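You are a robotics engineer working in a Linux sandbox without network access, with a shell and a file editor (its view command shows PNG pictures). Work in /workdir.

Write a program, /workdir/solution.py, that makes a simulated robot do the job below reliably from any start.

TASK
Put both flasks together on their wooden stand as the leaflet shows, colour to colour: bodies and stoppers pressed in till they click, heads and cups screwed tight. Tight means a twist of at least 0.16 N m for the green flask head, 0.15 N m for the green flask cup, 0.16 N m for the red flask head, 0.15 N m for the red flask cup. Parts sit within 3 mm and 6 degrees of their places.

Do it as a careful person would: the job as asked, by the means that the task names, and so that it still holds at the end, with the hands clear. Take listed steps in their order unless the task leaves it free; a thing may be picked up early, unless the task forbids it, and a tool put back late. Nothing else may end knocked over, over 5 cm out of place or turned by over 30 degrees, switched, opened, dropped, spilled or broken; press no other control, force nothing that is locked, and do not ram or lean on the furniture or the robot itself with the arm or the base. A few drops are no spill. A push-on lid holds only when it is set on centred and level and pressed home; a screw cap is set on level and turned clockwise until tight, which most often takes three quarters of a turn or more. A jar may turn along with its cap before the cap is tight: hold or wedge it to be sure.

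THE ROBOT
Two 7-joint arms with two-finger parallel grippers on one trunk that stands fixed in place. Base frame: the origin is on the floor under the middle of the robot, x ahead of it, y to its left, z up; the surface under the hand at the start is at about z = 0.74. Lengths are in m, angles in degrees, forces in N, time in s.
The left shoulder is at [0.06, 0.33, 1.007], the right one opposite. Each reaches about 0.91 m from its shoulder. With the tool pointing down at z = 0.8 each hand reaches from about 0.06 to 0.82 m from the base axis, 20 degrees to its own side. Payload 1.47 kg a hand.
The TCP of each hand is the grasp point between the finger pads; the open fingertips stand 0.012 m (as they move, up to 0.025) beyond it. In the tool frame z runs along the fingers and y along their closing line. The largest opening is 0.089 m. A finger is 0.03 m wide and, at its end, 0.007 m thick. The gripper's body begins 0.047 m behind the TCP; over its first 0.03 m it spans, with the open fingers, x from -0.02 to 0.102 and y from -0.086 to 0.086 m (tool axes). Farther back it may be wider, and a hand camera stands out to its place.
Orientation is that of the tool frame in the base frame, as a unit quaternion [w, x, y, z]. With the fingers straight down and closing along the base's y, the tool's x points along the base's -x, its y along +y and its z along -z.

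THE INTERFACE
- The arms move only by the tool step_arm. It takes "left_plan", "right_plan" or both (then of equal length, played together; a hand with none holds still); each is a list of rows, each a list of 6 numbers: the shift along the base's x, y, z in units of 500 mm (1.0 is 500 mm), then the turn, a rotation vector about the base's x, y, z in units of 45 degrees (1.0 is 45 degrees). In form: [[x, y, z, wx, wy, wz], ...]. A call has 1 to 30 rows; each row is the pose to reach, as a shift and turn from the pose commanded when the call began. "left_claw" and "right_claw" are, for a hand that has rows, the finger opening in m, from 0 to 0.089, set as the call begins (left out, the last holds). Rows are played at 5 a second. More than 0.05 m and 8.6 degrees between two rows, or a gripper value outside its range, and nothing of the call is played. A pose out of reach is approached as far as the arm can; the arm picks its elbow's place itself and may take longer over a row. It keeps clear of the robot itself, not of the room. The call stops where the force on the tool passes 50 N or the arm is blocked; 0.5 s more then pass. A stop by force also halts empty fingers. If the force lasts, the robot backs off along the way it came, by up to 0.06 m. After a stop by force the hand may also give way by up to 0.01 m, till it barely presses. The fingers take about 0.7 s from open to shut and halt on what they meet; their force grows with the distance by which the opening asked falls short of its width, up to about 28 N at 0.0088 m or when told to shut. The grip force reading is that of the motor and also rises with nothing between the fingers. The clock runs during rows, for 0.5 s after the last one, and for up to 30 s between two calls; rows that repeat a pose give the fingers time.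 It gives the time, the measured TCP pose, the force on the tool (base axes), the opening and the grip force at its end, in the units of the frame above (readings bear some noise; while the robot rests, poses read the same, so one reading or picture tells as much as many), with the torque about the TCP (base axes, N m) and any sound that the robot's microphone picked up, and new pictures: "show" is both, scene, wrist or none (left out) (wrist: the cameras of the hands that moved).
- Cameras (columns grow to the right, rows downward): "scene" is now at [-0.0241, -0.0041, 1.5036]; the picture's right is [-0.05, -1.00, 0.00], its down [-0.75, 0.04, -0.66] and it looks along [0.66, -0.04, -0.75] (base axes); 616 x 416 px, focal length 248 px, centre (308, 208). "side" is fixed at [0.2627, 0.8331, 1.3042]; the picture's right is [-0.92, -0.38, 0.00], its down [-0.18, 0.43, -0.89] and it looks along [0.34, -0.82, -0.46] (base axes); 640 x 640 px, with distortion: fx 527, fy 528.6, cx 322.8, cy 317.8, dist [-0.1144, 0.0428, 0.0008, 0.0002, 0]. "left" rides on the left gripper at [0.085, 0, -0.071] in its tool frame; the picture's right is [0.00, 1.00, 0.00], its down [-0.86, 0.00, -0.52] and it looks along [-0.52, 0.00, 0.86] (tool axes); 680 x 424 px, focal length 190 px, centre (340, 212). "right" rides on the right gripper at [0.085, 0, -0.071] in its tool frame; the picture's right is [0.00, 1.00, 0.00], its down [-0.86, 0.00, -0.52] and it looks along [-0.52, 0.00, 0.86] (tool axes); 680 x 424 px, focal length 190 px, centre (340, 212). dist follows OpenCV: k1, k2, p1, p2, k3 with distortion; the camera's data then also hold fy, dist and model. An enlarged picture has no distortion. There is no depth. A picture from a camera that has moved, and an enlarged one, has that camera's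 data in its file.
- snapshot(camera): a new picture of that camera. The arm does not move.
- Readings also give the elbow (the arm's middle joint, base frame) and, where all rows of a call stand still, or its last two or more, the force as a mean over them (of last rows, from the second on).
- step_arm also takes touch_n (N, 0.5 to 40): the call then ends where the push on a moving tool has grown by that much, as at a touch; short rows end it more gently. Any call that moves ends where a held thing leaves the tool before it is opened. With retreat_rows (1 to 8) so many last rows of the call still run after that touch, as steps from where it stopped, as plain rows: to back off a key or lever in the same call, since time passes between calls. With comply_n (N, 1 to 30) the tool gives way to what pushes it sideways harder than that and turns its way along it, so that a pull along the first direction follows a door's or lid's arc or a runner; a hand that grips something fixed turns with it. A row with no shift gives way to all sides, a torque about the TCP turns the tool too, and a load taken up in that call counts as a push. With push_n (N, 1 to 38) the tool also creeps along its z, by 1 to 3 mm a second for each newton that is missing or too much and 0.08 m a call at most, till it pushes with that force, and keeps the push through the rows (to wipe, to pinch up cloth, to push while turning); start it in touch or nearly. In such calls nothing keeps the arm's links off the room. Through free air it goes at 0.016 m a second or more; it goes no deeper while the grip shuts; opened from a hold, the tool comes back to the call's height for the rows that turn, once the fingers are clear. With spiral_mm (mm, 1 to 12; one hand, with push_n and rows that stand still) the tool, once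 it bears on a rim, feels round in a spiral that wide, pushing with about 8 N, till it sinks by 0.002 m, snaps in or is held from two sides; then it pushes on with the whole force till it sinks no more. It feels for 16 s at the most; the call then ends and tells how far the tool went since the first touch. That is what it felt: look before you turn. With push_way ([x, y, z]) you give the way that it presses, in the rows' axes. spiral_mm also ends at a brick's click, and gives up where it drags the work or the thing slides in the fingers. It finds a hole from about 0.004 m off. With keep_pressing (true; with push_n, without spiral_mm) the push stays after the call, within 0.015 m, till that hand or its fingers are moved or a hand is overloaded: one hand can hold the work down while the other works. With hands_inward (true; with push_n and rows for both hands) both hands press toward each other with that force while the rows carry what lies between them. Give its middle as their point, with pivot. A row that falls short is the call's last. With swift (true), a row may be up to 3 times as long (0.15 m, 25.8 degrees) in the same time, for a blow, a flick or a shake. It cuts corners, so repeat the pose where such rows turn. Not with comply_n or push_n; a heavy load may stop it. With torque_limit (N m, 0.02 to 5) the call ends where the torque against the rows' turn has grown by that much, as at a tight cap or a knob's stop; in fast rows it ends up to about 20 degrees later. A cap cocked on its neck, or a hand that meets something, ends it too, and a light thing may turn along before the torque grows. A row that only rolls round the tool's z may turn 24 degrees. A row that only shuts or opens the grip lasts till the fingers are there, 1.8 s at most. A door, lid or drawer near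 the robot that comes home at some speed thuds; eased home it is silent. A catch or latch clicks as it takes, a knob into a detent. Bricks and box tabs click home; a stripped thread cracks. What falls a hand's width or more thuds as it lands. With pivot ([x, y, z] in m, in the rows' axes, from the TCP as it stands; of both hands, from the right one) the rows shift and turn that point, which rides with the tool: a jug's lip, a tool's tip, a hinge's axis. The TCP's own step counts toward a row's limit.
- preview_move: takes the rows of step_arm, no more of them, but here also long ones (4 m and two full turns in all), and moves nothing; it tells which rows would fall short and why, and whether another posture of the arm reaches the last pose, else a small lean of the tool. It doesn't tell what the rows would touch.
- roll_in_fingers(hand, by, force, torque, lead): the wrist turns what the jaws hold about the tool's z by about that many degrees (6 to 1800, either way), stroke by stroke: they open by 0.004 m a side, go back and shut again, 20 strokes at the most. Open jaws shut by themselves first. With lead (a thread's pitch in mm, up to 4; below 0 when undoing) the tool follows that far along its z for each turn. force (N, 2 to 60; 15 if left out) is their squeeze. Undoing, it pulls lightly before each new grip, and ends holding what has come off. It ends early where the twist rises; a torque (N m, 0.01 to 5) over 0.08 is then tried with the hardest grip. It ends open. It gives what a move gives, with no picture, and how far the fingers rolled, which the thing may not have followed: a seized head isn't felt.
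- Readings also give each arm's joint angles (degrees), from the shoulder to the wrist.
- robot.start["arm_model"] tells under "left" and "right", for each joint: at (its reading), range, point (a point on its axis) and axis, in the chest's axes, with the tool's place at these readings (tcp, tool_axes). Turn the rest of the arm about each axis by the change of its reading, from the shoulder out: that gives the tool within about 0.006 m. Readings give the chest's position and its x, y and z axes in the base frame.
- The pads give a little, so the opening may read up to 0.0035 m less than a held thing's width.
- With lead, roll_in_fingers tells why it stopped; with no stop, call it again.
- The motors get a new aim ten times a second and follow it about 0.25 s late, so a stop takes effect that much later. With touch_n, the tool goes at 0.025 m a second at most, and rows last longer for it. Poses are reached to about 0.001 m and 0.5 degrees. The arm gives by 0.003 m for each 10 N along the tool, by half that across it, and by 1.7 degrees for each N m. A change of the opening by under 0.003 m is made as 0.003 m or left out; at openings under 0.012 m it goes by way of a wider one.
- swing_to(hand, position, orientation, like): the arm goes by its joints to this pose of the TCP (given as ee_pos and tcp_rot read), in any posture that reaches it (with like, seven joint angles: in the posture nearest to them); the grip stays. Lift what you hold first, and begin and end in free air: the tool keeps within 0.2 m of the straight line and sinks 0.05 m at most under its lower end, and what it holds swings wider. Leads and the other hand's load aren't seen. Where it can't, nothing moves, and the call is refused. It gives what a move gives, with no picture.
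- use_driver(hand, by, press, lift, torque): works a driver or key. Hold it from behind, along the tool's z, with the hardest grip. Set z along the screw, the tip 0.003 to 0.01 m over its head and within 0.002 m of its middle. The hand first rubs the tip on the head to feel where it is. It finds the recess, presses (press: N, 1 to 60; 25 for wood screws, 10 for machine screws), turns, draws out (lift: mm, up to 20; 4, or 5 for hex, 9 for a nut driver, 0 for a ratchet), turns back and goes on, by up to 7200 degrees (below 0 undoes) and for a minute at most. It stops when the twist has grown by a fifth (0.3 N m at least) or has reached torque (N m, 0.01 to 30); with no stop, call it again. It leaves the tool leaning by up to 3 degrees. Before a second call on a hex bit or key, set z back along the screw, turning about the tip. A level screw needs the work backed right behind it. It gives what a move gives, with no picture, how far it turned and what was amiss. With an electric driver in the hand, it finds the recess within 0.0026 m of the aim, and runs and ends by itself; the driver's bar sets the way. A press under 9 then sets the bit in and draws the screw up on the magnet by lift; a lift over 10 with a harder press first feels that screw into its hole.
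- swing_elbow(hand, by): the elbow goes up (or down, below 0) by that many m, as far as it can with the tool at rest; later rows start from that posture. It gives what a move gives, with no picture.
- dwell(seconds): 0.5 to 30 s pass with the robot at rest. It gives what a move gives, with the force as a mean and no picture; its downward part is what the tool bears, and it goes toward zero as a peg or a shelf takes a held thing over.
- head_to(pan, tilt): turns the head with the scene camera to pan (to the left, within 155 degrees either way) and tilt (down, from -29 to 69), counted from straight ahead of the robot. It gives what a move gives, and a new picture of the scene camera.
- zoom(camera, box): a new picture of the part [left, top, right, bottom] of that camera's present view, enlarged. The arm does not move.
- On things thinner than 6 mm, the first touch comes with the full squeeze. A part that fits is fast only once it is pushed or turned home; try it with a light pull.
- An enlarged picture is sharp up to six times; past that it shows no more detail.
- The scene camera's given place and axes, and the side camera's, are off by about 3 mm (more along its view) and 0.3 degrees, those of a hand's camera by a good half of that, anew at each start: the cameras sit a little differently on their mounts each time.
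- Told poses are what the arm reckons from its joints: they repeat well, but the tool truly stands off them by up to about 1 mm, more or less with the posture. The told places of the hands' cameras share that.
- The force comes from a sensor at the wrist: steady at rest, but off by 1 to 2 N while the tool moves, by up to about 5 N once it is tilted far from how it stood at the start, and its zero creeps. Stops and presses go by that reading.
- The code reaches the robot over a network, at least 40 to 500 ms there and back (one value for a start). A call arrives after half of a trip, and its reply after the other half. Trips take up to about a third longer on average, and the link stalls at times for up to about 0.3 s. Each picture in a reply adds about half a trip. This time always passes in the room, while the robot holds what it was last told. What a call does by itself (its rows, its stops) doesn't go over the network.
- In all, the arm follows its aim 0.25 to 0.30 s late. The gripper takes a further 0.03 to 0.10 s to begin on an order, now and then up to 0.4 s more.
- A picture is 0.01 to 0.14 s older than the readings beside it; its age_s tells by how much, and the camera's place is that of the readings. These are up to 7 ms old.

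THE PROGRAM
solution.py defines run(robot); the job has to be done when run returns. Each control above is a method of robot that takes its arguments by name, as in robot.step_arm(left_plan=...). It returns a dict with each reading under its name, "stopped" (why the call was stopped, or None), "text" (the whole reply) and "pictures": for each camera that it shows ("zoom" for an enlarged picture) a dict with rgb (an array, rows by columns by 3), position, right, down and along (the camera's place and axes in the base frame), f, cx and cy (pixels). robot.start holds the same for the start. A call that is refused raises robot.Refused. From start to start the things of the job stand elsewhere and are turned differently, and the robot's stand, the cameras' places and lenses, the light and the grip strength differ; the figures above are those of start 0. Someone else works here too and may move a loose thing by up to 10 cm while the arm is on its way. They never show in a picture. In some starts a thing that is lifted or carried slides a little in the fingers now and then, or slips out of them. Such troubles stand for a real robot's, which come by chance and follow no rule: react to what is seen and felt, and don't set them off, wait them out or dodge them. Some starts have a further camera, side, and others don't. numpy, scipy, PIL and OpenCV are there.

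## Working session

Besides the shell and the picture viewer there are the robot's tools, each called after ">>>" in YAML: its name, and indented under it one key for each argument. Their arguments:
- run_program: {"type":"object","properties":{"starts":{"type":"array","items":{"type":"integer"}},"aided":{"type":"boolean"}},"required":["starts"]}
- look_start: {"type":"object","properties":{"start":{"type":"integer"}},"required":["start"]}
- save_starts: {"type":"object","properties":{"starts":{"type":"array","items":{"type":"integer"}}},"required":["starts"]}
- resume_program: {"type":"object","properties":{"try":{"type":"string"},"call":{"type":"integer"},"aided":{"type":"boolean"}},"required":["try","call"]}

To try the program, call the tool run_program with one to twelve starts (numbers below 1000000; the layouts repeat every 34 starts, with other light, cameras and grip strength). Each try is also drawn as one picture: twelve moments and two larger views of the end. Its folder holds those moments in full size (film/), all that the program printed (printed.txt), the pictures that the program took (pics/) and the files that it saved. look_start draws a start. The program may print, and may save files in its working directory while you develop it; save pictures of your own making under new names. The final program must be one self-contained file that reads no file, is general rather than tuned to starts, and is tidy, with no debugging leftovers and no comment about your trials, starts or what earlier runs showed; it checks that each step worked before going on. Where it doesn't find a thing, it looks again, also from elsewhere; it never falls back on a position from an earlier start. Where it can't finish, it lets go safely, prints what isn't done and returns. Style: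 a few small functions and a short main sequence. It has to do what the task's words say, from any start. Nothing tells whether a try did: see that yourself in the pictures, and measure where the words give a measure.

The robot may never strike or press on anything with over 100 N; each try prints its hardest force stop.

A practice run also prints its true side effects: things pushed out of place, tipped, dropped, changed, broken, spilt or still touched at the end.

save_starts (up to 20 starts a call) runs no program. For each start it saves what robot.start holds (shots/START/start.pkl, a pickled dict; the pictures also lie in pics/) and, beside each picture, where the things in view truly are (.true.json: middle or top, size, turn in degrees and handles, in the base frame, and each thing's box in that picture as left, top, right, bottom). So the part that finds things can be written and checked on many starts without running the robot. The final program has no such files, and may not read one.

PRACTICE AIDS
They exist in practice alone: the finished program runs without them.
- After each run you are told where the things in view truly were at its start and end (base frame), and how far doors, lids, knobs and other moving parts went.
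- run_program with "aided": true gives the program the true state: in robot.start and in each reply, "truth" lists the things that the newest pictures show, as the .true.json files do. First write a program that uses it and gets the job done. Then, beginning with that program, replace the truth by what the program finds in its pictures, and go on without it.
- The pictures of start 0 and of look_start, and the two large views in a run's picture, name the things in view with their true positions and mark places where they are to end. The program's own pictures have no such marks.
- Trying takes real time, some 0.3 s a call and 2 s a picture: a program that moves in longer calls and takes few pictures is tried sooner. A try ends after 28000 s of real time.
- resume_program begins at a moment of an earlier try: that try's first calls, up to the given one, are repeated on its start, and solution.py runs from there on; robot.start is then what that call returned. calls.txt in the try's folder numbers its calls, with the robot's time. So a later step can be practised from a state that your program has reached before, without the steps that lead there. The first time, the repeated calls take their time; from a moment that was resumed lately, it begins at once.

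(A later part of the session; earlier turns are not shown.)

```bash
cd /workdir; cat src/c_world.py src/d_hand.py
```

```text
# ---------------------------------------------------------------- what is known of the table

class World:
    """The parts as last seen, which of them are mounted, and the furniture, which is laid out from the stand."""

    def __init__(self):
        self.parts, self.mounted, self.other_hand = {}, set(), []
        self.origin, self.floors, self.walls = None, [Box((-2000, -2000, 0), (2000, 2000, TABLE / MM))], []

    def furnish(self):
        green, red = (self.parts[colour, 'seat'].foot for colour in SIDES)
        self.origin = shift((green + red) / 2 * (1, 1, 0) + TABLE * Z) @ turn(Z, heading(green - red) - 90)
        square = shift(self.origin[:3, 3])
        board = Box((-140, -400, -50), (140, 400, (BOARD - TABLE) / MM), square)
        stand = Box((-52, -115, -50), (52, 115, (STAND - TABLE) / MM), self.origin)
        leaflet = Box((0, 90, -50), (150, 560, 340), square @ shift(0.157 * X) @ turn(Y, 30))
        paper_roll = Box((258, -640, 0), (500, 10, 150), square)
        side_wall = Box((-1000, -900, 0), (1000, -635, 1500), square)
        self.floors[1:], self.walls = [board, stand], [leaflet, paper_roll, side_wall]

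    def others(self, *parts):
        return [other for other in self.parts.values() if all(other.key != part.key for part in parts)]

    def note(self, part):
        self.parts[part.key] = part

    def forget(self, part):
        self.parts.pop(part.key, None)
        self.mounted.discard(part.key)

    def flask(self, colour):
        """The seat of a colour and what is mounted on it."""
        return [part for part in self.others() if part.colour == colour and part.key in self.mounted | {(colour, 'seat')}]

    def shift_flask(self, seen):
        """Moves a whole flask to where one of its parts was seen."""
        offset = shift((seen.foot - self.parts[seen.key].foot) * (1, 1, 0))
        for part in self.flask(seen.colour):
            self.note(part.at(offset @ part.pose))

    def seated(self, part, home=True):
        """The part in its place on the flask: pressed or screwed home, or just set on."""
        kind, sink, proud = FITS[part.kind]
        base = self.parts[part.colour, kind]
        foot = base.foot + Z * (base.shape.height - (sink - proud * (not home)) * MM)
        return part.at(shift(foot) @ turn(Z, heading(self.origin[:3, 1] * SIDES[part.colour])))

    def clearance(self, points, *ignored):
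        """How far the points keep from the walls and the parts."""
        points = points.reshape(-1, 3)
        gaps = [box.distance(points).min() for box in self.walls + self.other_hand]
        gaps[0] = max(gaps[0], (gaps[0] + 0.021) / 4)  # the leaflet may stand up to 2 cm farther back
        for part in self.others(*ignored):
            close = points[norm(points - part.middle) < size(part) + 0.06]
            gaps.append(part.distance(close).min(initial=1))
        return min(gaps)

    def hover(self, part):
        """How far the part is from resting on the table, the board or the stand."""
        return part.foot[2] - STAND if part.kind == 'seat' else self.headroom(part.skin())

    def headroom(self, points):
        return min(box.distance(points).min() for box in self.floors)

    def rested(self, part, eye):
        """The part moved along the line of sight until it rests."""
        ray = part.middle - eye
        for _ in range(2):
            part = part.at(shift(ray * self.hover(part) / -ray[2]) @ part.pose)
        return part

    def may_hold(self, place):
        """Whether a part could lie there."""
        if self.origin is None:
            return 0.4 < place[0] < 0.8 and abs(place[1]) < 0.35
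        x, y, _ = place - self.origin[:3, 3]
        return -0.42 < x < 0.3 and abs(y) < 0.63 and self.walls[0].distance(place) > 0

    def sight(self, view, place, wanted):
        """Fits each wanted part, in each way it may rest, to what is seen at a place. Gives (rating, part) pairs."""
        others, guesses = self.others(*wanted), []
        for part in wanted:
            part = self.rested(part.at(shift(place - Z * part.shape.height / 2)), view.eye)
            patch = Patch(part, view, others, size(part))
            for tilt, sway, unusual in attitudes(part):
                tried = [patch.match(self.rested(guess, view.eye)) for guess in headings(part, tilt)]
                guesses += [(score - unusual, guess, sway, unusual) for score, guess in best(tried, 3)]
        for score, guess, sway, unusual in best(guesses, 14):
            if score > 0.35:
                guess = self.rested(guess, view.eye)
                score = measure(guess, view, others, (5, 4, *sway), size(guess) / 9) - unusual
                score -= min(abs(self.hover(guess)) * 15, 0.15) + 0.2 * (not view.shows(guess.skin(), []).all())
                yield score, self.rested(guess, view.eye)

    def identify(self, views, wanted):
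        """Notes those of the wanted parts that the views show, each at a place of its own; returns the rest."""
        for part in wanted:
            self.forget(part)
        while wanted:
            sightings = []
            for view, colour in product(views, SIDES):
                kin = [part for part in wanted if part.colour == colour]
                for place in filter(self.may_hold, view.blobs(colour, self.others()) if kin else ()):
                    sightings += self.sight(view, place, kin)
            for part in share_out([pair for pair in sightings if self.has_room(pair[1])], wanted):
                self.note(part)
            missing = [part for part in wanted if part.key not in self.parts]
            if len(missing) == len(wanted):
                break
            wanted = missing
        return wanted

    def has_room(self, part):
        return not any(clash(part, other) for other in self.others())


def clash(a, b):
    return min(a.distance(b.middle), b.distance(a.middle)) < 2 * MM


def share_out(sightings, wanted):
    """The best rated choice among the sightings with no part, and no place, used twice."""
    names, places, table = [str(part) for part in wanted], [], {}
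    for score, part in best(sightings):
        if score > SURE:
            column = next((i for i, other in enumerate(places) if clash(part, other)), len(places))
            places += [part] * (column == len(places))
            table.setdefault((names.index(str(part)), column), (score, part))
    gains = np.zeros((len(names), len(places)))
    for cell, (score, _) in table.items():
        gains[cell] = score - SURE / 2
    return [table[cell][1] for cell in zip(*linear_sum_assignment(-gains)) if cell in table]


def best(scored, count=None):
    return sorted(scored, key=lambda pair: -pair[0])[:count]


# ---------------------------------------------------------------- the hands

DOWN = turn(X, 180)
REACH, MAX_TILT = 0.705, 66


def reach_of_tips(opening):
    """How far beyond the TCP the fingertips stand; they swing on links."""
    return np.sqrt(0.055 ** 2 - (opening / 2 - 0.009) ** 2) - 0.030


def finger_boxes(opening, closing_to):
    """The fingers in the tool frame, as wide as at `opening` and as long as at `closing_to`."""
    half, tip, root = opening / 2 / MM, reach_of_tips(closing_to) / MM, reach_of_tips(opening) / MM
    sections = [(15, 7, root - 10, tip), (15, 14, root - 40, tip - 10), (14, 22, root - 52, root - 40),
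                (14, 36, root - 66, root - 52), (14, 44, root - 90, root - 66)]
    return [((-x, side * half, z0), (x, side * (half + thick), z1)) for x, thick, z0, z1 in sections for side in (-1, 1)]


HOUSING = [((-22, -54, -105), (32, 54, -47)), ((-58, -18, -125), (-30, 18, -82)), ((73, -13, -102), (112, 13, -67)),
           ((35, -8, -130), (80, 8, -95)), ((-42, -45, -300), (42, 45, -105))]
HOUSING_SKIN = np.concatenate([Box(*corners).skin() for corners in HOUSING])


def gripper_skin(opening, closing_to):
    return np.concatenate([HOUSING_SKIN] + [Box(*corners).skin() for corners in finger_boxes(opening, closing_to)])


def pointing(place, direction=-Z, yaw=0.0):
    """The tool pose along a direction, as reached from pointing down with the camera towards `yaw`."""
    return shift(place) @ swing(-Z, direction) @ turn(Z, yaw) @ DOWN


def yaw_of(pose):
    return heading((swing(pose[..., :3, 2], -Z) @ pose)[..., :3, 0])


class Hand:
    """One arm with its gripper and camera. `held` is the part in its fingers, posed in the tool frame."""

    def __init__(self, robot, name):
        self.robot, self.name, self.side = robot, name, 1 if name == 'left' else -1
        self.shoulder = np.array([0.06, 0.33 * self.side, 1.007])
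        self.mount, self.held, self.clicked = np.eye(4), None, False
        self.read(robot.start)

    def read(self, reply):
        place, (w, *xyz), self.force, self.torque, self.width, self.joints = (
            np.array(reply[f'{self.name}_{key}'])
            for key in ('ee_pos', 'tcp_rot', 'ft_force', 'ft_torque', 'gripper_width', 'joint angles'))
        self.pose = shift(place) @ turn(Rotation.from_quat([*xyz, w]).as_rotvec(degrees=True))
        self.clicked |= any(line.startswith('heard') and ('snap' in line or 'click' in line)
                            for line in reply.get('text', '').splitlines())
        return reply

    @property
    def place(self):
        return self.pose[:3, 3]

    @property
    def load(self):
        """The held part in the base frame."""
        return self.held.at(self.pose @ self.held.pose)

    def wrist(self, pose):
        """Where the wrist is, from the shoulder, for a pose of the tool."""
        return pose[..., :3, 3] - 0.25 * pose[..., :3, 2] - self.shoulder

    def twist(self, pose):
        """About how far the last joint is from its middle in a pose."""
        return wrap(yaw_of(pose) - heading(self.wrist(pose)))

    def effort(self, pose):
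        """How awkward a pose is for the arm; infinite where it can't be expected to get there."""
        tilt, twist = angle(pose[..., :3, 2], -Z), np.abs(self.twist(pose))
        reach = np.maximum(norm(self.wrist(pose)), norm(self.wrist(raised(pose, 0.035))))
        possible = (tilt < MAX_TILT) & (twist < 140) & (reach > 0.33) & (reach < REACH)
        return np.where(possible, tilt ** 2 / 45 + (twist / 30) ** 2 + ((reach - 0.5) / 0.05) ** 2, np.inf)

    def within_reach(self, pose):
        """The pose, drawn level towards the shoulder if it is too far out."""
        *across, up = self.wrist(pose)
        excess = max(norm(across) - np.sqrt(REACH ** 2 - up ** 2), 0)
        return shift(-excess * unit(np.array([*across, 0]))) @ pose

    def gets_to(self, pose):
        """Asks the robot whether the arm can come down to a pose from above."""
        above = raised(pose, 0.06)
        way = self.line(self.pose, above)
        rows = self.rows(way[3::4] + [above, pose])
        return 'every row is in reach' in self.robot.preview_move(**{self.name + '_plan': rows})['text']

    def line(self, start, end, stride=0.045):
        """Poses from start to end, in steps that fit a row, turning the way that the last joint allows."""
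        yaws = [heading(self.wrist(pose)) + self.twist(pose) for pose in (start, end)]
        lean = swing(start[:3, 2], end[:3, 2])
        turning = 1.2 * np.hypot(yaws[1] - yaws[0], norm(rotation_vector(lean)))
        count = int(max(norm(end[:3, 3] - start[:3, 3]) / stride, turning / 8.2)) + 1
        parts = np.arange(1, count + 1) / count
        directions = turn(rotation_vector(lean), parts)[:, :3, :3] @ start[:3, 2]
        places = start[:3, 3] + parts[:, None] * (end[:3, 3] - start[:3, 3])
        return list(pointing(places, directions, yaws[0] + parts * (yaws[1] - yaws[0])))

    def rows(self, poses):
        poses = np.array(poses)
        turns = rotation_vector(poses @ inv(self.pose))
        return np.hstack([(poses[:, :3, 3] - self.place) / 0.5, turns / 45]).tolist()

    def play(self, rows, opening=None, **options):
        if opening is not None:
            options[self.name + '_claw'] = float(np.clip(opening, 0, 0.089))
        return self.read(self.robot.step_arm(**{self.name + '_plan': rows}, **options))

    def follow(self, poses, opening=None, **options):
        """Goes through the poses; says whether it was stopped on the way."""
        for first in range(0, len(poses), 20):
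            stopped = self.play(self.rows(poses[first:first + 20]), opening, **options)['stopped']
            if self.held and self.width < 0.012:
                self.held = None
                raise Trouble('it slipped out of the fingers')
            if stopped:
                return True
        return False

    def go(self, pose, opening=None, **options):
        return self.follow(self.line(self.pose, pose) + [pose], opening, **options)

    def grip(self, opening):
        self.play([[0] * 6], opening)

    def roll(self, degrees):
        """Screws what is between the fingers in or out; says whether it got tight."""
        reply = self.read(self.robot.roll_in_fingers(hand=self.name, by=degrees, force=15, torque=TIGHT,
                                                     lead=3 * np.sign(degrees).item()))
        return 'torque asked for' in (reply['stopped'] or '')

    def swing_to(self, pose, like):
        x, y, z, w = Rotation.from_matrix(pose[:3, :3]).as_quat().tolist()
        self.read(self.robot.swing_to(hand=self.name, position=pose[:3, 3].tolist(), orientation=[w, x, y, z],
                                      like=np.array(like, float).tolist()))

    def view(self, point=None, radius=0.0):
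        """A picture from the wrist: the whole of it, or enlarged about a ball."""
        if point is None:
            picture = self.robot.snapshot(camera=self.name)['pictures'][self.name]
        else:
            x, y, z = carry(inv(self.pose @ CAMERA), point[None])[0]
            half = np.clip(190 * radius * norm([x, y, z]) / z ** 2, 36, 200) * np.array([1.6, 1])
            centre = np.clip((340 + 190 * x / z, 212 + 190 * y / z), half, (680, 424) - half)
            box = np.concatenate([centre - half, centre + half]).round().astype(int).tolist()
            picture = self.robot.zoom(camera=self.name, box=box)['pictures']['zoom']
        solid = finger_boxes(self.width, self.width) + HOUSING[:1]
        view = View(picture, self.mount, [Box(*corners, self.pose) for corners in solid])
        self.camera = view.pose
        return view


CAMERA = shift((0.085, 0, -0.071)) @ turn(Y, -31.2) @ turn(Z, 90)
```

```bash
cd /workdir; cat src/e_plan.py
```

```text
# ---------------------------------------------------------------- planning

# `pitch` is the angle between the tool and the part's axis, `held` the part in the tool frame.
Grip = namedtuple('Grip', 'cost hand pose pitch width opening held')

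# Where on the pads a part may be pinched: aside from their middle and back from their tips (mm), and at what cost.
PINCHES = [(0, 12, 0), (0, 6, 8), (0, 3, 35)]
PINCHES += [(side * aside, *rest) for aside, *rest in ((7, 6, 25), (12, 4, 60), (10.5, 2, 90)) for side in (-1, 1)]

# The room that a grip leaves to other things and the height from which a part is let go, from the best to the worst.
LENIENCE = ((6 * MM, 0), (2 * MM, 3 * MM), (2 * MM, 9 * MM), (2 * MM, 15 * MM))


def grips(world, hand, part):
    """All grips with the pads flat against one of the part's bands that the arm may reach."""
    if part.kind == 'ring':
        spins = np.add.outer((0, 180), np.arange(-30, 31, 10)).ravel()
    else:
        spins = heading(part.pose[2, :3]) * (part.tilt > 5) + np.arange(0, 360, 15)
    for pitch, (aside, depth, cost) in product(range(-165, 181, 15), PINCHES):
        radius, low, high = part.shape.bands[-1 if abs(pitch) > 20 else 0]
        tips, depth = reach_of_tips(2 * radius), min(depth * MM, (high - low) / 2 if pitch == 0 else 1)
        poses = (part.pose @ shift(Z * (low + high) / 2) @ turn(Z, spins) @ turn(Y, pitch) @ DOWN
                 @ shift((aside * MM, 0, depth - tips)))
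        costs = cost + hand.effort(poses) + np.abs(wrap(yaw_of(poses) - yaw_of(hand.pose))) / 10
        slopes = np.abs(angle(poses[:, :3, 1], Z) - 90)
        corners = np.array(list(product((-0.015, 0.015), (-radius - 0.01, radius + 0.01), [tips])))
        for pose, cost, slope in zip(poses, costs, slopes):
            if np.isfinite(cost) and slope < 35 and world.headroom(carry(pose, corners)) > 0:
                for gap, extra in ((9 * MM, 0), (4 * MM, 20)):
                    yield Grip(cost + slope + extra, hand, pose, abs(pitch), 2 * radius, 2 * (radius + gap),
                               part.at(inv(pose) @ part.pose))


def can_take(world, grip, margin):
    """Whether the open fingers get down to a grip without touching anything."""
    part, skin = grip.held.at(grip.pose @ grip.held.pose), carry(grip.pose, gripper_skin(grip.opening, grip.width))
    if world.headroom(skin) < margin / 4:
        return False
    skins = skin + np.array([0, 0.015, 0.035, 0.07])[:, None, None] * Z
    return part.distance(skins).min() > margin / 4 and world.clearance(skins, part) > margin


def carrying(held, goal, yaw):
    """The tool pose that brings a held part, upright, to a goal. Only a ring's loop settles the yaw."""
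    if held.kind == 'ring':
        return goal.pose @ inv(held.pose)
    upright = swing((DOWN @ held.pose)[:3, 2], Z) @ DOWN
    return shift(goal.foot) @ turn(Z, yaw) @ shift(-(upright @ held.pose)[:3, 3]) @ upright


def yaws_at(world, hand, held, goal, opening):
    """The yaws of the tool at which a hand can work at a part's place on the flask, the handiest first."""
    outward, skin = heading(goal.foot - hand.shoulder), gripper_skin(opening, opening - 0.02)
    for margin, yaw in product((12 * MM, 3 * MM), outward + np.array([0, 30, -30, 60, -60, 90, -90, 120, -120])):
        pose = carrying(held, goal, yaw)
        if np.isfinite(hand.effort(pose)) and world.clearance(carry(pose, skin), held, *world.flask(held.colour)) > margin:
            yield yaw


def rest_for(part, pitch):
    """The most upright rest to which a part can be turned in a grip."""
    return min((rest for rest in part.shape.rests if abs(pitch - rest) < MAX_TILT), default=0)


def put_downs(world, hand, held, width):
    """Tool poses that set a held part on a free spot, as upright as can be, and how far it then has to drop."""
    axis = (DOWN @ held.pose)[:3, 2]
    rest = turn(Z, heading(axis)) @ turn(Y, rest_for(held, angle(axis, Z)))
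    lean = swing(axis, rest[:3, 2]) @ DOWN
    part, gripper = held.at(lean @ held.pose), gripper_skin(width + 0.018, width)
    lean = shift(-np.append(part.middle[:2], part.skin()[:, 2].min())) @ lean
    drop = max(1.5 * MM - carry(lean, gripper)[:, 2].min(), 0)
    spots = [np.array([world.origin[0, 3] - back, y, TABLE + drop])
             for back, y in product((0.20, 0.25, 0.30), np.arange(-0.2, 0.21, 0.05))]

    def poses():
        free = np.array([spot for spot in spots if world.clearance(spot, held) > 0.06]).reshape(-1, 1, 3)
        options = (shift(free) @ turn(Z, np.arange(0, 360, 20)) @ lean).reshape(-1, 4, 4)
        costs = hand.effort(options) + (options[:, 1, 3] / 0.03) ** 2
        for pose in options[np.argsort(costs)[:np.isfinite(costs).sum()]]:
            skin = carry(pose, gripper)
            if world.headroom(skin) > MM and world.clearance(skin, held) > 0.015:
                yield pose

    return poses(), drop


def plan(world, hands, part):
    """The best grip on a part, and whether it will do for mounting; if not, the part is to be set down anew."""
    options, goal = [grip for hand in hands for grip in grips(world, hand, part)], world.seated(part)

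    def mounts(grip):
        return next(yaws_at(world, grip.hand, grip.held, goal, grip.opening), None) is not None

    def helps(grip, most):
        poses, drop = put_downs(world, grip.hand, grip.held, grip.width)
        return drop <= most and next(poses, None) is not None

    def with_put_down(grip):
        rest = rest_for(part, grip.pitch)
        return grip.cost + (grip.pitch - rest) ** 2 / 45 + 2 * rest

    direct = sorted((grip for grip in options if grip.pitch == 0), key=lambda grip: grip.cost)
    for margin, grip in product((6 * MM, 2 * MM), direct):
        if mounts(grip) and can_take(world, grip, margin) and grip.hand.gets_to(grip.pose):
            return grip, True
    options.sort(key=with_put_down)
    righting = [grip for grip in options if rest_for(part, grip.pitch) < part.tilt - 20]
    for (margin, drop), grip in chain(product(LENIENCE, righting), product(LENIENCE, options)):
        if can_take(world, grip, margin) and helps(grip, drop) and grip.hand.gets_to(grip.pose):
            return grip, False
    raise Trouble('there is no room to grip it')


def route(world, hand, goal, opening):
    """Poses to the goal: straight up, across at the lowest height that is clear, and straight down."""
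    skin = np.concatenate([gripper_skin(opening, hand.width)] + ([hand.held.skin()] if hand.held else []))
    for height in np.arange(min(hand.place[2], goal[2, 3]), 1.2, 0.02):
        up, over = (hand.within_reach(raised(pose, height - pose[2, 3])) if height > pose[2, 3] else pose
                    for pose in (hand.pose, goal))
        swept = carry(np.array([up] + hand.line(up, over, 0.025)), skin)
        if world.headroom(swept) > 0.02 and world.clearance(swept) > 0.02:
            corners = [hand.pose] + [up] * (up is not hand.pose) + [over] * (over is not goal) + [goal]
            return [pose for start, end in zip(corners, corners[1:]) for pose in hand.line(start, end) + [end]]
    raise Trouble(f'there is no clear way for the {hand.name} hand')


def holding_pose(world, hand, body):
    """A level grip on a flask's body from the robot's side, with room for the hand to come in from behind."""
    skin = gripper_skin(0.089, 0.089)
    for margin, yaw, dip in product((10 * MM, 3 * MM), hand.side * np.array([-10, 0, -20, 10, -30, 20, -40]), (0, 10)):
        direction = (turn(Z, yaw) @ turn(Y, dip))[:3, 0]
        pose = pointing(np.append(body.foot[:2], 0.835) - 6 * MM * direction, direction, yaw)
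        swept = carry(pose @ shift(np.linspace(-0.08, 0, 5)[:, None] * Z), skin)
        if world.clearance(swept, *world.flask(body.colour)) > margin:
            return pose
    raise Trouble('there is no room to hold the flask')
```

```bash
cd /workdir; cat src/f_job.py src/g_main.py
```

```text
# ---------------------------------------------------------------- the job

READY, LEVEL = (25, -20, -20, 120, -10, 60, 0), (19, 61, 41, 100, -154, 84, 138)


def lookout(x, y):
    """The pose from which the wrist camera looks down on a place of the table."""
    return pointing((x - 0.05, y, 1.07), turn(Y, -30)[:3, :3] @ -Z)


def pinched(part, height, opening):
    """The part in the frame of a tool on its axis, whose fingertips are at a height above its foot."""
    return part.at(DOWN @ shift(-Z * (height + reach_of_tips(opening))))


class Job:
    def __init__(self, robot):
        self.robot, self.world = robot, World()
        self.hands = [Hand(robot, 'left'), Hand(robot, 'right')]

    # ---- moving

    def move(self, hand, goal, opening=None):
        poses = route(self.world, hand, goal, max(hand.width, opening or 0))
        if hand.follow(poses, opening) or norm(hand.place - goal[:3, 3]) > 5 * MM:
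            raise Trouble(f'the {hand.name} hand did not get through')

    def withdraw(self, *hands):
        for hand in hands:
            home = pointing((0.33, max(0.42 * hand.side, self.world.origin[1, 3] - 0.46), 1.03))
            if norm(hand.place - home[:3, 3]) > 0.01:
                self.move(hand, home)

    def nearest(self, part):
        return sorted(self.hands, key=lambda hand: norm(self.world.seated(part).foot - hand.shoulder))

    # ---- looking

    def locate(self, hand, part, play, slack=8 * MM):
        """Measures a part that is about where it is thought to be. Returns it, or None if it isn't seen there."""
        view, others = hand.view(part.middle, size(part) + slack), self.world.others(part)
        if hand.held and hand.held.key != part.key:
            others.append(hand.load)
        guesses = part.at(part.pose), Patch(part, view, others, slack).match(part)[1]
        rating, seen = best([(measure(guess, view, others, play), guess) for guess in guesses])[0]
        return seen if rating > LIKELY else None

    def find_stand(self):
        seats = [Part(colour, 'seat') for colour in SIDES]
        for hand in self.hands:
            hand.swing_to(lookout(0.55, 0.15 * hand.side), READY)
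        for x in (0.55, 0.45, 0.62):
            for hand in self.hands:
                hand.go(lookout(x, 0.15 * hand.side), 0.089)
            views = [hand.view(np.array([0.62, 0.08 * hand.side, STAND]), 0.17) for hand in self.hands]
            if not self.world.identify(views, seats):
                green, red = (self.world.parts[colour, 'seat'] for colour in SIDES)
                if abs(norm(green.foot - red.foot) - 0.12) < 0.012:
                    return self.world.furnish()
        raise Trouble('the stand is not to be seen')

    def calibrate(self, hand):
        """Finds how the camera really sits on the hand, by looking at one seat from several sides."""
        seat = self.world.parts['green' if hand.side > 0 else 'red', 'seat']
        outward = unit((seat.foot - hand.shoulder) * (1, 1, 0))
        direction, cameras, seen = unit(0.27 * outward - Z), [], []
        for yaw, back, aside in ((-110, 0.18, 0), (0, 0.18, 0), (110, 0.18, 0), (0, 0.19, 0.08), (0, 0.28, 0)):
            hand.go(pointing(seat.foot - back * direction, direction, heading(outward) + yaw) @ shift(-aside * X))
            found = self.locate(hand, seat, (5, 5, 0.3, 0.3))
            if found:
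                cameras.append(hand.camera)
                seen.append(carry(inv(hand.camera), found.foot[None]))
        if len(seen) < 3:
            raise Trouble(f'the {hand.name} camera does not see the stand')
        cameras, seen = np.array(cameras), np.array(seen)

        def misfit(guess):
            mount, place = shift(guess[:3] * MM) @ turn(guess[3:6]), seat.foot + guess[6:] * MM
            errors = (carry(inv(cameras @ mount), place[None]) - seen) / MM
            errors -= 0.8 * unit(seen) * np.sum(errors * unit(seen), -1, keepdims=True)
            return np.concatenate([errors.ravel() / 0.25, guess[:3] / 2, guess[3:6] / 0.2, [(place[2] - STAND) / MM]])

        guess = least_squares(misfit, np.zeros(9), loss='soft_l1').x
        hand.mount = shift(guess[:3] * MM) @ turn(guess[3:6])
        self.world.note(seat.at(shift(guess[6:] * MM) @ seat.pose))

    def close_ups(self, hand, y):
        """Enlarged pictures of the coloured things near y that aren't known yet."""
        wide, views = hand.view(), []
        places = [place for colour in SIDES for place in wide.blobs(colour, self.world.others(), -0.6)
                  if self.world.may_hold(place) and abs(place[1] - y) < 0.21]
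        while places:
            centre = places.pop()
            views.append(hand.view(centre, 0.085))
            places = [place for place in places if norm(place - centre) > 0.035]
        return views

    def search(self, wanted):
        """Looks over the whole table, and again from other places while parts are missing."""
        x, y = self.world.origin[:2, 3]
        for forward, asides in ((-0.07, (0.12, 0.44)), (0.02, (0.04, 0.33)), (-0.19, (0.15, 0.42))):
            views = []
            for hand in self.hands:
                for aside in asides:
                    self.move(hand, lookout(x + forward, y + aside * hand.side), 0.089)
                    views += self.close_ups(hand, y + aside * hand.side)
                self.withdraw(hand)
            wanted = self.world.identify(views, wanted)
            if not wanted:
                break

    def prepare(self):
        self.find_stand()
        for hand, other in zip(self.hands, self.hands[::-1]):
            self.withdraw(other)
            self.calibrate(hand)
        self.withdraw(*self.hands)
        self.search([Part(colour, kind) for kind, colour in product(STEPS, SIDES)])

    def inspect(self, hand, part):
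        """Looks closely at a loose part; if it isn't there any more, it is forgotten."""
        if self.world.hover(part) > 0.01:
            seen = self.locate(hand, part, (3, 5, 5, 5))
        else:
            view = hand.view(part.middle, size(part) + 0.02)
            seen = next((seen for rating, seen in best(self.world.sight(view, part.middle, [part])) if rating > LIKELY), None)
        self.world.forget(part)
        if seen is None:
            raise Trouble('it is no longer where it was')
        self.world.note(seen)
        return seen

    def regard(self, hand):
        """Measures how the held part sits in the fingers."""
        seen = self.locate(hand, hand.load, (2, 2, 3, 3))
        if seen:
            hand.held = seen.at(inv(hand.pose) @ seen.pose)

    def look_down(self, hand, part, opening, nth=0):
        """Looks at a mounted part from above. Returns it as seen, or None, and the yaw of the tool."""
        top = pinched(part, part.shape.height, opening)
        yaws = list(yaws_at(self.world, hand, top, part, opening))
        if not yaws:
            raise Trouble('there is no room over the flask')
        yaw = yaws[nth % len(yaws)]
        self.move(hand, raised(carrying(top, part, yaw), 0.03), opening)
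        return self.locate(hand, part, (3, 3, 2, 2)), yaw

    def centre_on(self, hand, part, height, opening):
        """The tool pose on a mounted part's axis, as now seen, with the fingertips at a height above its foot."""
        for nth in range(3):
            seen, yaw = self.look_down(hand, self.world.parts[part.key], max(opening, 0.06), 3 * nth)
            if seen:
                pose = carrying(pinched(part, height, opening), seen, yaw)
                return pose
        raise Trouble('it is not to be seen on the flask')

    # ---- fetching

    def pick(self, part):
        """Grips a loose part. Returns the hand, and whether the grip will do for mounting it."""
        grip, ready = plan(self.world, self.hands, part)
        hand = grip.hand
        self.move(hand, raised(grip.pose, 0.07), grip.opening)
        for _ in range(3):
            part, before = self.inspect(hand, part), hand.place
            grip, ready = plan(self.world, [hand], part)
            self.move(hand, raised(grip.pose, 0.07), grip.opening)
            if norm(hand.place - before) < 0.02:
                break
        if hand.go(grip.pose, touch_n=5):
            raise Trouble('the fingers met something on the way to it')
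        hand.grip(0)
        if abs(hand.width + MM - grip.width) > 3 * MM:
            hand.grip(grip.opening)
            raise Trouble('the fingers did not get hold of it')
        hand.held = part.at(inv(hand.pose) @ part.pose)
        self.world.forget(part)
        return hand, ready

    def release(self, hand, part):
        hand.held = None
        self.world.note(part)
        hand.grip(hand.width + 0.018)

    def put_down(self, hand):
        """Sets the held part on a free spot of the table, as upright as the grip allows."""
        for measured in (False, True):
            if measured:
                self.regard(hand)
            poses, drop = put_downs(self.world, hand, hand.held, hand.width)
            pose = next(filter(hand.gets_to, poses), None)
            if pose is None:
                raise Trouble('there is no free spot for it')
            self.move(hand, raised(pose, 0.025))
        hand.go(pose if drop else raised(pose, -4 * MM), touch_n=3)
        self.release(hand, hand.load.at(raised(hand.load.pose, -drop)))

    def fetch(self, part):
        """Gets a part into a hand that can mount it, standing it up within that hand's reach first if need be."""
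        if part.key not in self.world.parts:
            self.search([part])
        for _ in range(7):
            if part.key not in self.world.parts:
                raise Trouble('it is not to be found')
            hand, ready = self.pick(self.world.parts[part.key])
            if ready:
                return hand
            self.put_down(hand)
            self.withdraw(hand)
        raise Trouble('it does not stay upright')

    # ---- mounting

    def set_in(self, hand):
        """Lines the held part up with what it sits on, lowers it by touch and lets go once it is down."""
        world, part = self.world, hand.held
        for nth in range(3):
            goal = world.seated(part, home=False)
            yaws = list(yaws_at(world, hand, hand.held, goal, hand.width + 0.018))
            if not yaws:
                break
            yaw = yaws[nth % len(yaws)]
            depth = max(other.foot[2] + other.shape.height for other in world.flask(part.colour)) - goal.foot[2]
            self.move(hand, raised(carrying(hand.held, goal, yaw), depth + 0.012))
            self.regard(hand)
            base = self.locate(hand, world.parts[part.colour, FITS[part.kind][0]], (3, 0.5, 0.3, 0.3))
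            if base:
                world.shift_flask(base)
                goal = world.seated(part, home=False)
                pose = carrying(hand.held, goal, yaw)
                hand.go(raised(pose, depth + 5 * MM))
                hand.clicked = False
                if hand.go(raised(pose, -5 * MM), touch_n=4) and hand.place[2] - pose[2, 3] < 3 * MM:
                    world.mounted.add(part.key)
                    return self.release(hand, goal)
        raise Trouble('it does not go in')

    def press(self, hand, part):
        """Presses on a part's top with the fingertips, harder step by step, until it clicks."""
        opening = 2 * part.shape.drums[-1][0] - 0.011
        pose = self.centre_on(hand, part, part.shape.height, opening)
        hand.go(raised(pose, 0.01), opening)
        unloaded, sunk = hand.force, np.zeros(3)
        hand.go(raised(pose, -5 * MM), touch_n=4)
        while not hand.clicked and (hand.force - unloaded)[2] < 45 and sunk[2] > -0.045:
            step = (pose[:3, 3] - hand.place + 0.15 * MM * (hand.force - unloaded)) * (1, 1, 0) - 3 * MM * Z
            sunk += step
            if hand.play([[*(step / 0.5), 0, 0, 0]])['stopped']:
                break
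        hand.play([[*(-sunk / 0.5), 0, 0, 0]] * 2)
        if not hand.clicked:
            raise Trouble('it does not click')

    @contextmanager
    def holding(self, hand, body):
        """Has a hand hold a flask's body from the side for the time being."""
        pose = holding_pose(self.world, hand, body)
        behind, upright = pose @ shift(-0.08 * Z), (hand.pose, hand.joints)
        entry = shift((0.5, body.foot[1] + 0.15 * hand.side, 1.02)) @ shift(-pose[:3, 3]) @ pose
        hand.grip(0.089)
        hand.swing_to(entry, LEVEL)
        level = hand.joints
        try:
            self.move(hand, behind)
            seen = self.locate(hand, body, (3, 0.5, 0.3, 0.3)) or body
            if hand.go(shift((seen.foot - body.foot) * (1, 1, 0)) @ pose, touch_n=5):
                raise Trouble('the holding hand met something')
            hand.grip(0)
            self.world.other_hand = [Box(*corners, hand.pose) for corners in HOUSING]
            yield
        finally:
            self.world.other_hand = []
            hand.grip(0.089)
            if hand.place[2] < behind[2, 3] + 0.02:
                hand.go(behind)
            self.move(hand, entry)
            hand.swing_to(upright[0], READY)

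    def screw(self, part):
        """Turns a part tight while the other hand keeps the flask from turning along."""
        hand, holder = self.nearest(part)
        radius, low, _ = part.shape.bands[0]
        self.withdraw(*self.hands)
        with self.holding(holder, self.world.parts[part.colour, 'body']):
            try:
                pose = self.centre_on(hand, part, low + 2 * MM, 2 * radius)
                hand.go(raised(pose, 0.04), 2 * radius + 0.016)
                if hand.go(pose, touch_n=5):
                    raise Trouble('the fingers met something on the way to it')
                if not (hand.roll(900) or hand.roll(500)):
                    raise Trouble('it does not get tight')
                self.check(hand, part)
            finally:
                self.withdraw(hand)

    def check(self, hand, part):
        """Makes sure by sight that a part is in its place; if not, it counts as loose again."""
        goal, last = self.world.seated(part), None
        for nth in range(3):
            seen, _ = self.look_down(hand, goal, 0.07, 3 * nth)
            if seen and norm(seen.foot - goal.foot) < 3 * MM and seen.tilt < 5:
                return self.world.note(goal)
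            last = seen or last
        self.world.forget(part)
        if last:
            self.world.note(last)
        raise Trouble('it is not in its place')

    def mount(self, part):
        hand = self.nearest(part)[0]
        if part.key not in self.world.mounted:
            hand = self.fetch(part)
            self.set_in(hand)
        if part.kind in ('head', 'cup'):
            return self.screw(part)
        if part.kind in ('body', 'stopper') and not hand.clicked:
            self.press(hand, part)
        self.check(hand, part)

    def aim_loop(self, colour):
        """Turns a finished flask in its seat, by its cup, if the ring's loop doesn't point outward."""
        cup, wanted = self.world.parts[colour, 'cup'], self.world.seated(Part(colour, 'ring'))
        hand, (radius, low, _) = self.nearest(cup)[0], cup.shape.bands[0]
        for _ in range(4):
            pose = self.centre_on(hand, cup, low, 2 * radius)
            ring = wanted.at(shift((pose[:3, 3] - wanted.foot) * (1, 1, 0)) @ wanted.pose)
            if aim_ring(ring, hand.view(ring.middle, 0.055), self.world.others(ring)):
                off = wrap(heading(wanted.pose[:3, 0]) - heading(ring.pose[:3, 0]))
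                if abs(off) < 3:
                    return
                hand.go(raised(pose, 0.04), 2 * radius + 0.016)
                hand.go(pose, touch_n=5)
                hand.grip(0)
                hand.go(hand.pose @ turn(Z, -np.clip(off, -90, 90)))
                hand.grip(2 * radius + 0.016)
        raise Trouble('its loop does not point outward')

    def tidy(self):
        """Sets down whatever is still held and takes the hands away."""
        for hand in self.hands:
            if hand.held:
                self.put_down(hand)
        self.withdraw(*self.hands)

    def persist(self, what, step, *arguments):
        """Tries a step a few times; says whether it was done."""
        for _ in range(5):
            try:
                self.tidy()
                step(*arguments)
                return True
            except (Trouble, self.robot.Refused) as trouble:
                print(f'{what}: {trouble}')
        return False


def run(robot):
    job, undone = Job(robot), []
    job.prepare()
    for kind, colour in product(STEPS, SIDES):
        part = Part(colour, kind)
        if any(other.colour == colour for other in undone) or not job.persist(part, job.mount, part):
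            undone.append(part)
    for colour in SIDES:
        ring = Part(colour, 'ring')
        if all(other.colour != colour for other in undone) and not job.persist(ring, job.aim_loop, colour):
            undone.append(ring)
    job.persist('hands', job.tidy)
    print('Not done: ' + ', '.join(map(str, undone)) if undone else 'Both flasks are put together.')
```

```bash
cd /workdir; cat dev/build.py dev/hook.py dev/hook2.py dev/lg.py dev/looks.py dev/ed.py
```

```text
"""build.py [plain | resume <state.pkl> <first key not done, as colour-kind>] [extra files]"""
import sys,pickle; sys.path.insert(0,'/workdir/dev')
from tools import source
a=sys.argv[1:]; s=source()
if a[:1]!=['plain']:
    s+=open('/workdir/dev/hook.py').read()+open('/workdir/dev/hook2.py').read()
    if a[:1]==['resume']:
        st=pickle.load(open(a[1],'rb')); order=[(c,k) for k in ('boot','body','ring','strainer','head','stopper','cup') for c in('green','red')]
        st['done']=order[:order.index(tuple(a[2].split('-')))] if a[2]!='end' else order; s+=f'RESUME = {pickle.dumps(st)!r}\n'; a=a[3:]
    s+=''.join(open(f).read() for f in a)
compile(s,'solution.py','exec'); open('/workdir/solution.py','w').write(s)


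# ======== practice hook
import builtins as _b, pickle as _pk, time as _time
np.set_printoptions(precision=1, suppress=True, linewidth=250, legacy='1.25')
def log(*a): _b.print(*a, file=open('log.txt', 'a'))
class Spy:
    def __init__(s, robot):
        s.r, s.start, s.Refused, s.n, s.truth, s.t = robot, robot.start, robot.Refused, 0, {}, 0
        for t in robot.start.get('truth') or []: s.truth[t['name']] = t
    def __getattr__(s, name):
        def call(**kw):
            s.n += 1
            try: rep = getattr(s.r, name)(**kw)
            except s.Refused as e: log(f'    #{s.n} {name} REFUSED', e); raise
            for t in rep.get('truth') or []: s.truth[t['name']] = t
            s.t = rep.get('t', s.t)
            h = kw.get('hand') or kw.get('camera') or ('left' if 'left_plan' in kw else 'right')
            if name in ('zoom', 'snapshot'): return rep
            if name == 'preview_move':
                log(f'    #{s.n} preview {h}', rep['text'].replace('\n', ' | ')[:330]); return rep
            g = lambda k: np.array(rep[f'{h}_{k}'])
            extra = [l for l in rep['text'].split('\n') if l.startswith('heard') or 'rolled' in l or 'short' in l]
            opts = {k: (len(v) if 'plan' in k else round(v, 4) if isinstance(v, float) else v) for k, v in kw.items() if k not in ('hand', 'position', 'orientation', 'like')}
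            log(f'    #{s.n} t{s.t:.0f} {name[:5]} {h[0]}', *[f"{k.split('_')[-1] if 'plan' in k or 'claw' in k else k}={v}" for k, v in opts.items()], g('ee_pos') * 1e3, 'F', g('ft_force'), 'Tz %.2f' % g('ft_torque')[2], 'w %.1f' % (g('gripper_width') * 1e3), 'J', g('joint angles').round().astype(int), 'STOP ' + rep['stopped'][:60] if rep['stopped'] else '', *[e[:160] for e in extra])
            return rep
        return call
VIEWS = []
_view = Hand.view
_init = View.__init__
def _vinit(self, picture, *a): _init(self, picture, *a); self.picture = picture
View.__init__ = _vinit
def pack(v): 
    p = dict(v.picture); p['rgb'] = cv2.imencode('.png', p['rgb'])[1]; return p
def _truth(spy, part):
    for n, t in spy.truth.items():
        if n.split()[-1] == part.kind and (('green' in n or 'small' in n) == (part.colour == 'green')):
            c = np.array(t['centre'])
            if part.kind == 'ring': c = c - 0.0085 * np.array([np.cos(np.radians(t['yaw'])), np.sin(np.radians(t['yaw'])), 0])
            return c, t['tilt'], t['yaw']
def _cmp(spy, p):
    t = _truth(spy, p)
    s = f'{p.middle * 1e3} t{p.tilt:.1f}' + (f' y{heading(p.pose[:3, 0]):.0f}' if p.kind == 'ring' else '')
    return s + (f' ERR {(p.middle - t[0]) * 1e3} t{t[1]}' + (f' y{t[2]}' if p.kind == 'ring' else '') if t else '')
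LOOKS, RATINGS = [], []
def _wrap(owner, name, after=None):
    f = getattr(owner, name)
    def g(*a, **k):
        if not after: log(f'  {name}', *[x.name if isinstance(x, Hand) else x for x in a[1:] if isinstance(x, (Hand, Part, str))], f'(after #{SPY.n}, t{SPY.t:.0f})'); _save()
        del RATINGS[:]
        r = f(*a, **k)
        if after: after(r, *a)
        return r
    setattr(owner, name, g)
def _save():
    _pk.dump({k: getattr(JOB.world, k) for k in ('mounted', 'origin')} | dict(parts={k: p.pose for k, p in JOB.world.parts.items()}, mounts=[h.mount for h in JOB.hands], held=[h.held and (h.held.key, h.held.pose) for h in JOB.hands]), open(f'state{SPY.n}.pkl', 'wb'))
_measure = measure
def measure(*a):
    r = _measure(*a); RATINGS.append(r); return r
def _hview(self, *a):
    v = _view(self, *a); self.last = v; return v
Hand.view = _hview
def _keep(tag, hand, part, seen, play=None):
    _pk.dump(dict(tag=tag, pic=pack(hand.last), mount=hand.mount, pose=hand.pose, width=hand.width, key=part.key, prior=part.pose, seen=seen and seen.pose, play=play, held=hand.held and (hand.held.key, hand.held.pose), parts={k: p.pose for k, p in JOB.world.parts.items()}, truth=dict(SPY.truth)), open(f'look{SPY.n}.pkl', 'wb'))
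def _loc(r, job, hand, part, play, *a):
    log(f'   #{SPY.n} locate {part} {max(RATINGS):.2f}', r and f'moved {(r.middle - part.middle) * 1e3} ' + _cmp(SPY, r)); _keep('locate', hand, part, r, play)
def _ins(r, job, hand, part):
    log(f'   #{SPY.n} inspect {part}', np.sort(RATINGS)[::-1][:5] * 100, f'moved {(r.middle - part.middle) * 1e3}', _cmp(SPY, r)); _keep('inspect', hand, part, r)
def _ide(r, w, views, wanted):
    log('   identify', len(views), 'views; missing', *r)
    _pk.dump(dict(views=[dict(tag='survey', pic=pack(v), mount=v.mount, pose=v.tool, width=0.089, point=1) for v in views], truth=dict(SPY.truth), seats={k: p.pose for k, p in w.parts.items()}), open(f'survey{SPY.n}.pkl', 'wb'))
    for p in wanted:
        if p.key in w.parts: log('    ', p, _cmp(SPY, w.parts[p.key]))
def _hview(self, *a):
    v = _view(self, *a); self.last = v; v.mount, v.tool = self.mount, self.pose; return v
Hand.view = _hview
_wrap(Job, 'locate', _loc); _wrap(Job, 'inspect', _ins); _wrap(World, 'identify', _ide)
for _n in ('mount', 'pick', 'put_down', 'set_in', 'press', 'screw', 'check', 'aim_loop', 'search'): _wrap(Job, _n)
_plan = plan
def plan(w, hands, part):
    t = _time.process_time(); g, ok = _plan(w, hands, part)
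    log(f'   plan {g.hand.name} direct={ok} cost {g.cost:.0f} pitch {g.pitch} tilt {angle(g.pose[:3, 2], -Z):.0f} yaw {yaw_of(g.pose):.0f} gap {(g.opening - g.width) * 500:.0f} roomy={can_take(w, g, 0.006)} {_time.process_time() - t:.1f}s'); return g, ok
def print(*a): log('PRINT', *a); _b.print(f'#{SPY.n}', *a)
_jinit, _run = Job.__init__, run
def _ji(self, robot):
    global JOB
    _jinit(self, robot); JOB = self
Job.__init__ = _ji
RESUME = None
def run(robot):
    global SPY, STEPS
    SPY = Spy(robot)
    if RESUME:
        st = _pk.loads(RESUME)
        def prepare(job):
            w = job.world
            for k, p in st['parts'].items(): w.note(Part(*k, p))
            w.furnish(); w.mounted = st['mounted']
            for h, m, held in zip(job.hands, st['mounts'], st['held']): h.mount, h.held = m, held and Part(*held[0], held[1])
        Job.prepare = prepare; m = Job.mount
        Job.mount = lambda job, part: None if part.key in st['done'] else m(job, part)
    try: _run(SPY)
    finally: _b.print(f'end t{SPY.t:.0f} calls {SPY.n}')
"""lg.py run first last [-c] : log lines between two call numbers; -c with the calls"""
import sys,re
f,a,b=sys.argv[1],int(sys.argv[2]),int(sys.argv[3]); n=0
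for l in open(f'/workdir/runs/{f}/log.txt'):
    m=re.search(r'#(\d+)',l); n=int(m.group(1)) if m else n
    if a<=n<=b and ('-c' in sys.argv or not l.startswith('    #') or 'STOP' in l and 'touch' not in l or 'REFUSED' in l):
        l=re.sub(r'\s+',' ',l).replace('[ ','[').replace(' ]',']').replace('step_ ','').replace('green ','g ').replace('red ','r ')
        if '-j' not in sys.argv: l=re.sub(r' J \[[^\]]*\]','',l)
        print(l[:230])
import sys,os; os.environ['OMP_NUM_THREADS']='1'
sys.path.insert(0,'/workdir/dev')
from tools import *
ns={}; exec(source('f'),ns); globals().update(ns)
def look(run,n,mount=None):
    d=pickle.load(open(f'/workdir/runs/{run}/look{n}.pkl','rb')); p=dict(d['pic']); p['rgb']=cv2.imdecode(p['rgb'],1)
    v=View(p,d['mount'] if mount is None else mount,[Box(*c,d['pose']) for c in finger_boxes(d['width'],d['width'])+HOUSING[:1]]); v.picture=p
    others=[Part(*k,q) for k,q in d['parts'].items() if k!=d['key']]
    if d['held'] and d['held'][0]!=d['key']: others.append(Part(*d['held'][0],d['pose']@d['held'][1]))
    return d,v,Part(*d['key'],d['prior']),others
def numbers(run): return sorted(int(f.split('look')[-1][:-4]) for f in glob.glob(f'/workdir/runs/{run}/look*.pkl'))
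def state(run,n=None):
    n=n or max(int(f.split('state')[-1][:-4]) for f in glob.glob(f'/workdir/runs/{run}/state*.pkl')); return pickle.load(open(f'/workdir/runs/{run}/state{n}.pkl','rb'))
def sheet(items,cols=4,size=380,plain=False):
    ims=[]
    for run,n in items:
        d,v,p,o=look(run,n); s=p.at(d['seen'] if d['seen'] is not None else d['prior'])
        for parts in ([[]] if plain else [])+[[s]]:
            im=overlay(ns,v.picture,parts,v,o,crop=(s.middle,ns['size'](s)*1.25),size=size); cv2.putText(im,f'{run[-7:]} #{n}',(3,14),0,.5,(255,255,0),1); ims.append(im)
    ims+=[0*ims[0]]*(-len(ims)%cols); cv2.imwrite('/tmp/o.png',np.vstack([np.hstack(ims[i:i+cols]) for i in range(0,len(ims),cols)])[...,::-1])
if __name__=='__main__': sheet([(sys.argv[1],int(n)) for n in sys.argv[2:] if n!='-p'],plain='-p' in sys.argv)
def sub(f,*pairs):
    f='/workdir/src/'+f if '/' not in f else f
    s=open(f).read()
    for a,b in zip(pairs[::2],pairs[1::2]):
        assert s.count(a)==1,(f,a,s.count(a)); s=s.replace(a,b)
    open(f,'w').write(s)
def between(f,a,b,new):
    f='/workdir/src/'+f if '/' not in f else f
    s=open(f).read(); i=s.index(a); j=s.index(b,i+1) if b else len(s); open(f,'w').write(s[:i]+new+s[j:])
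```

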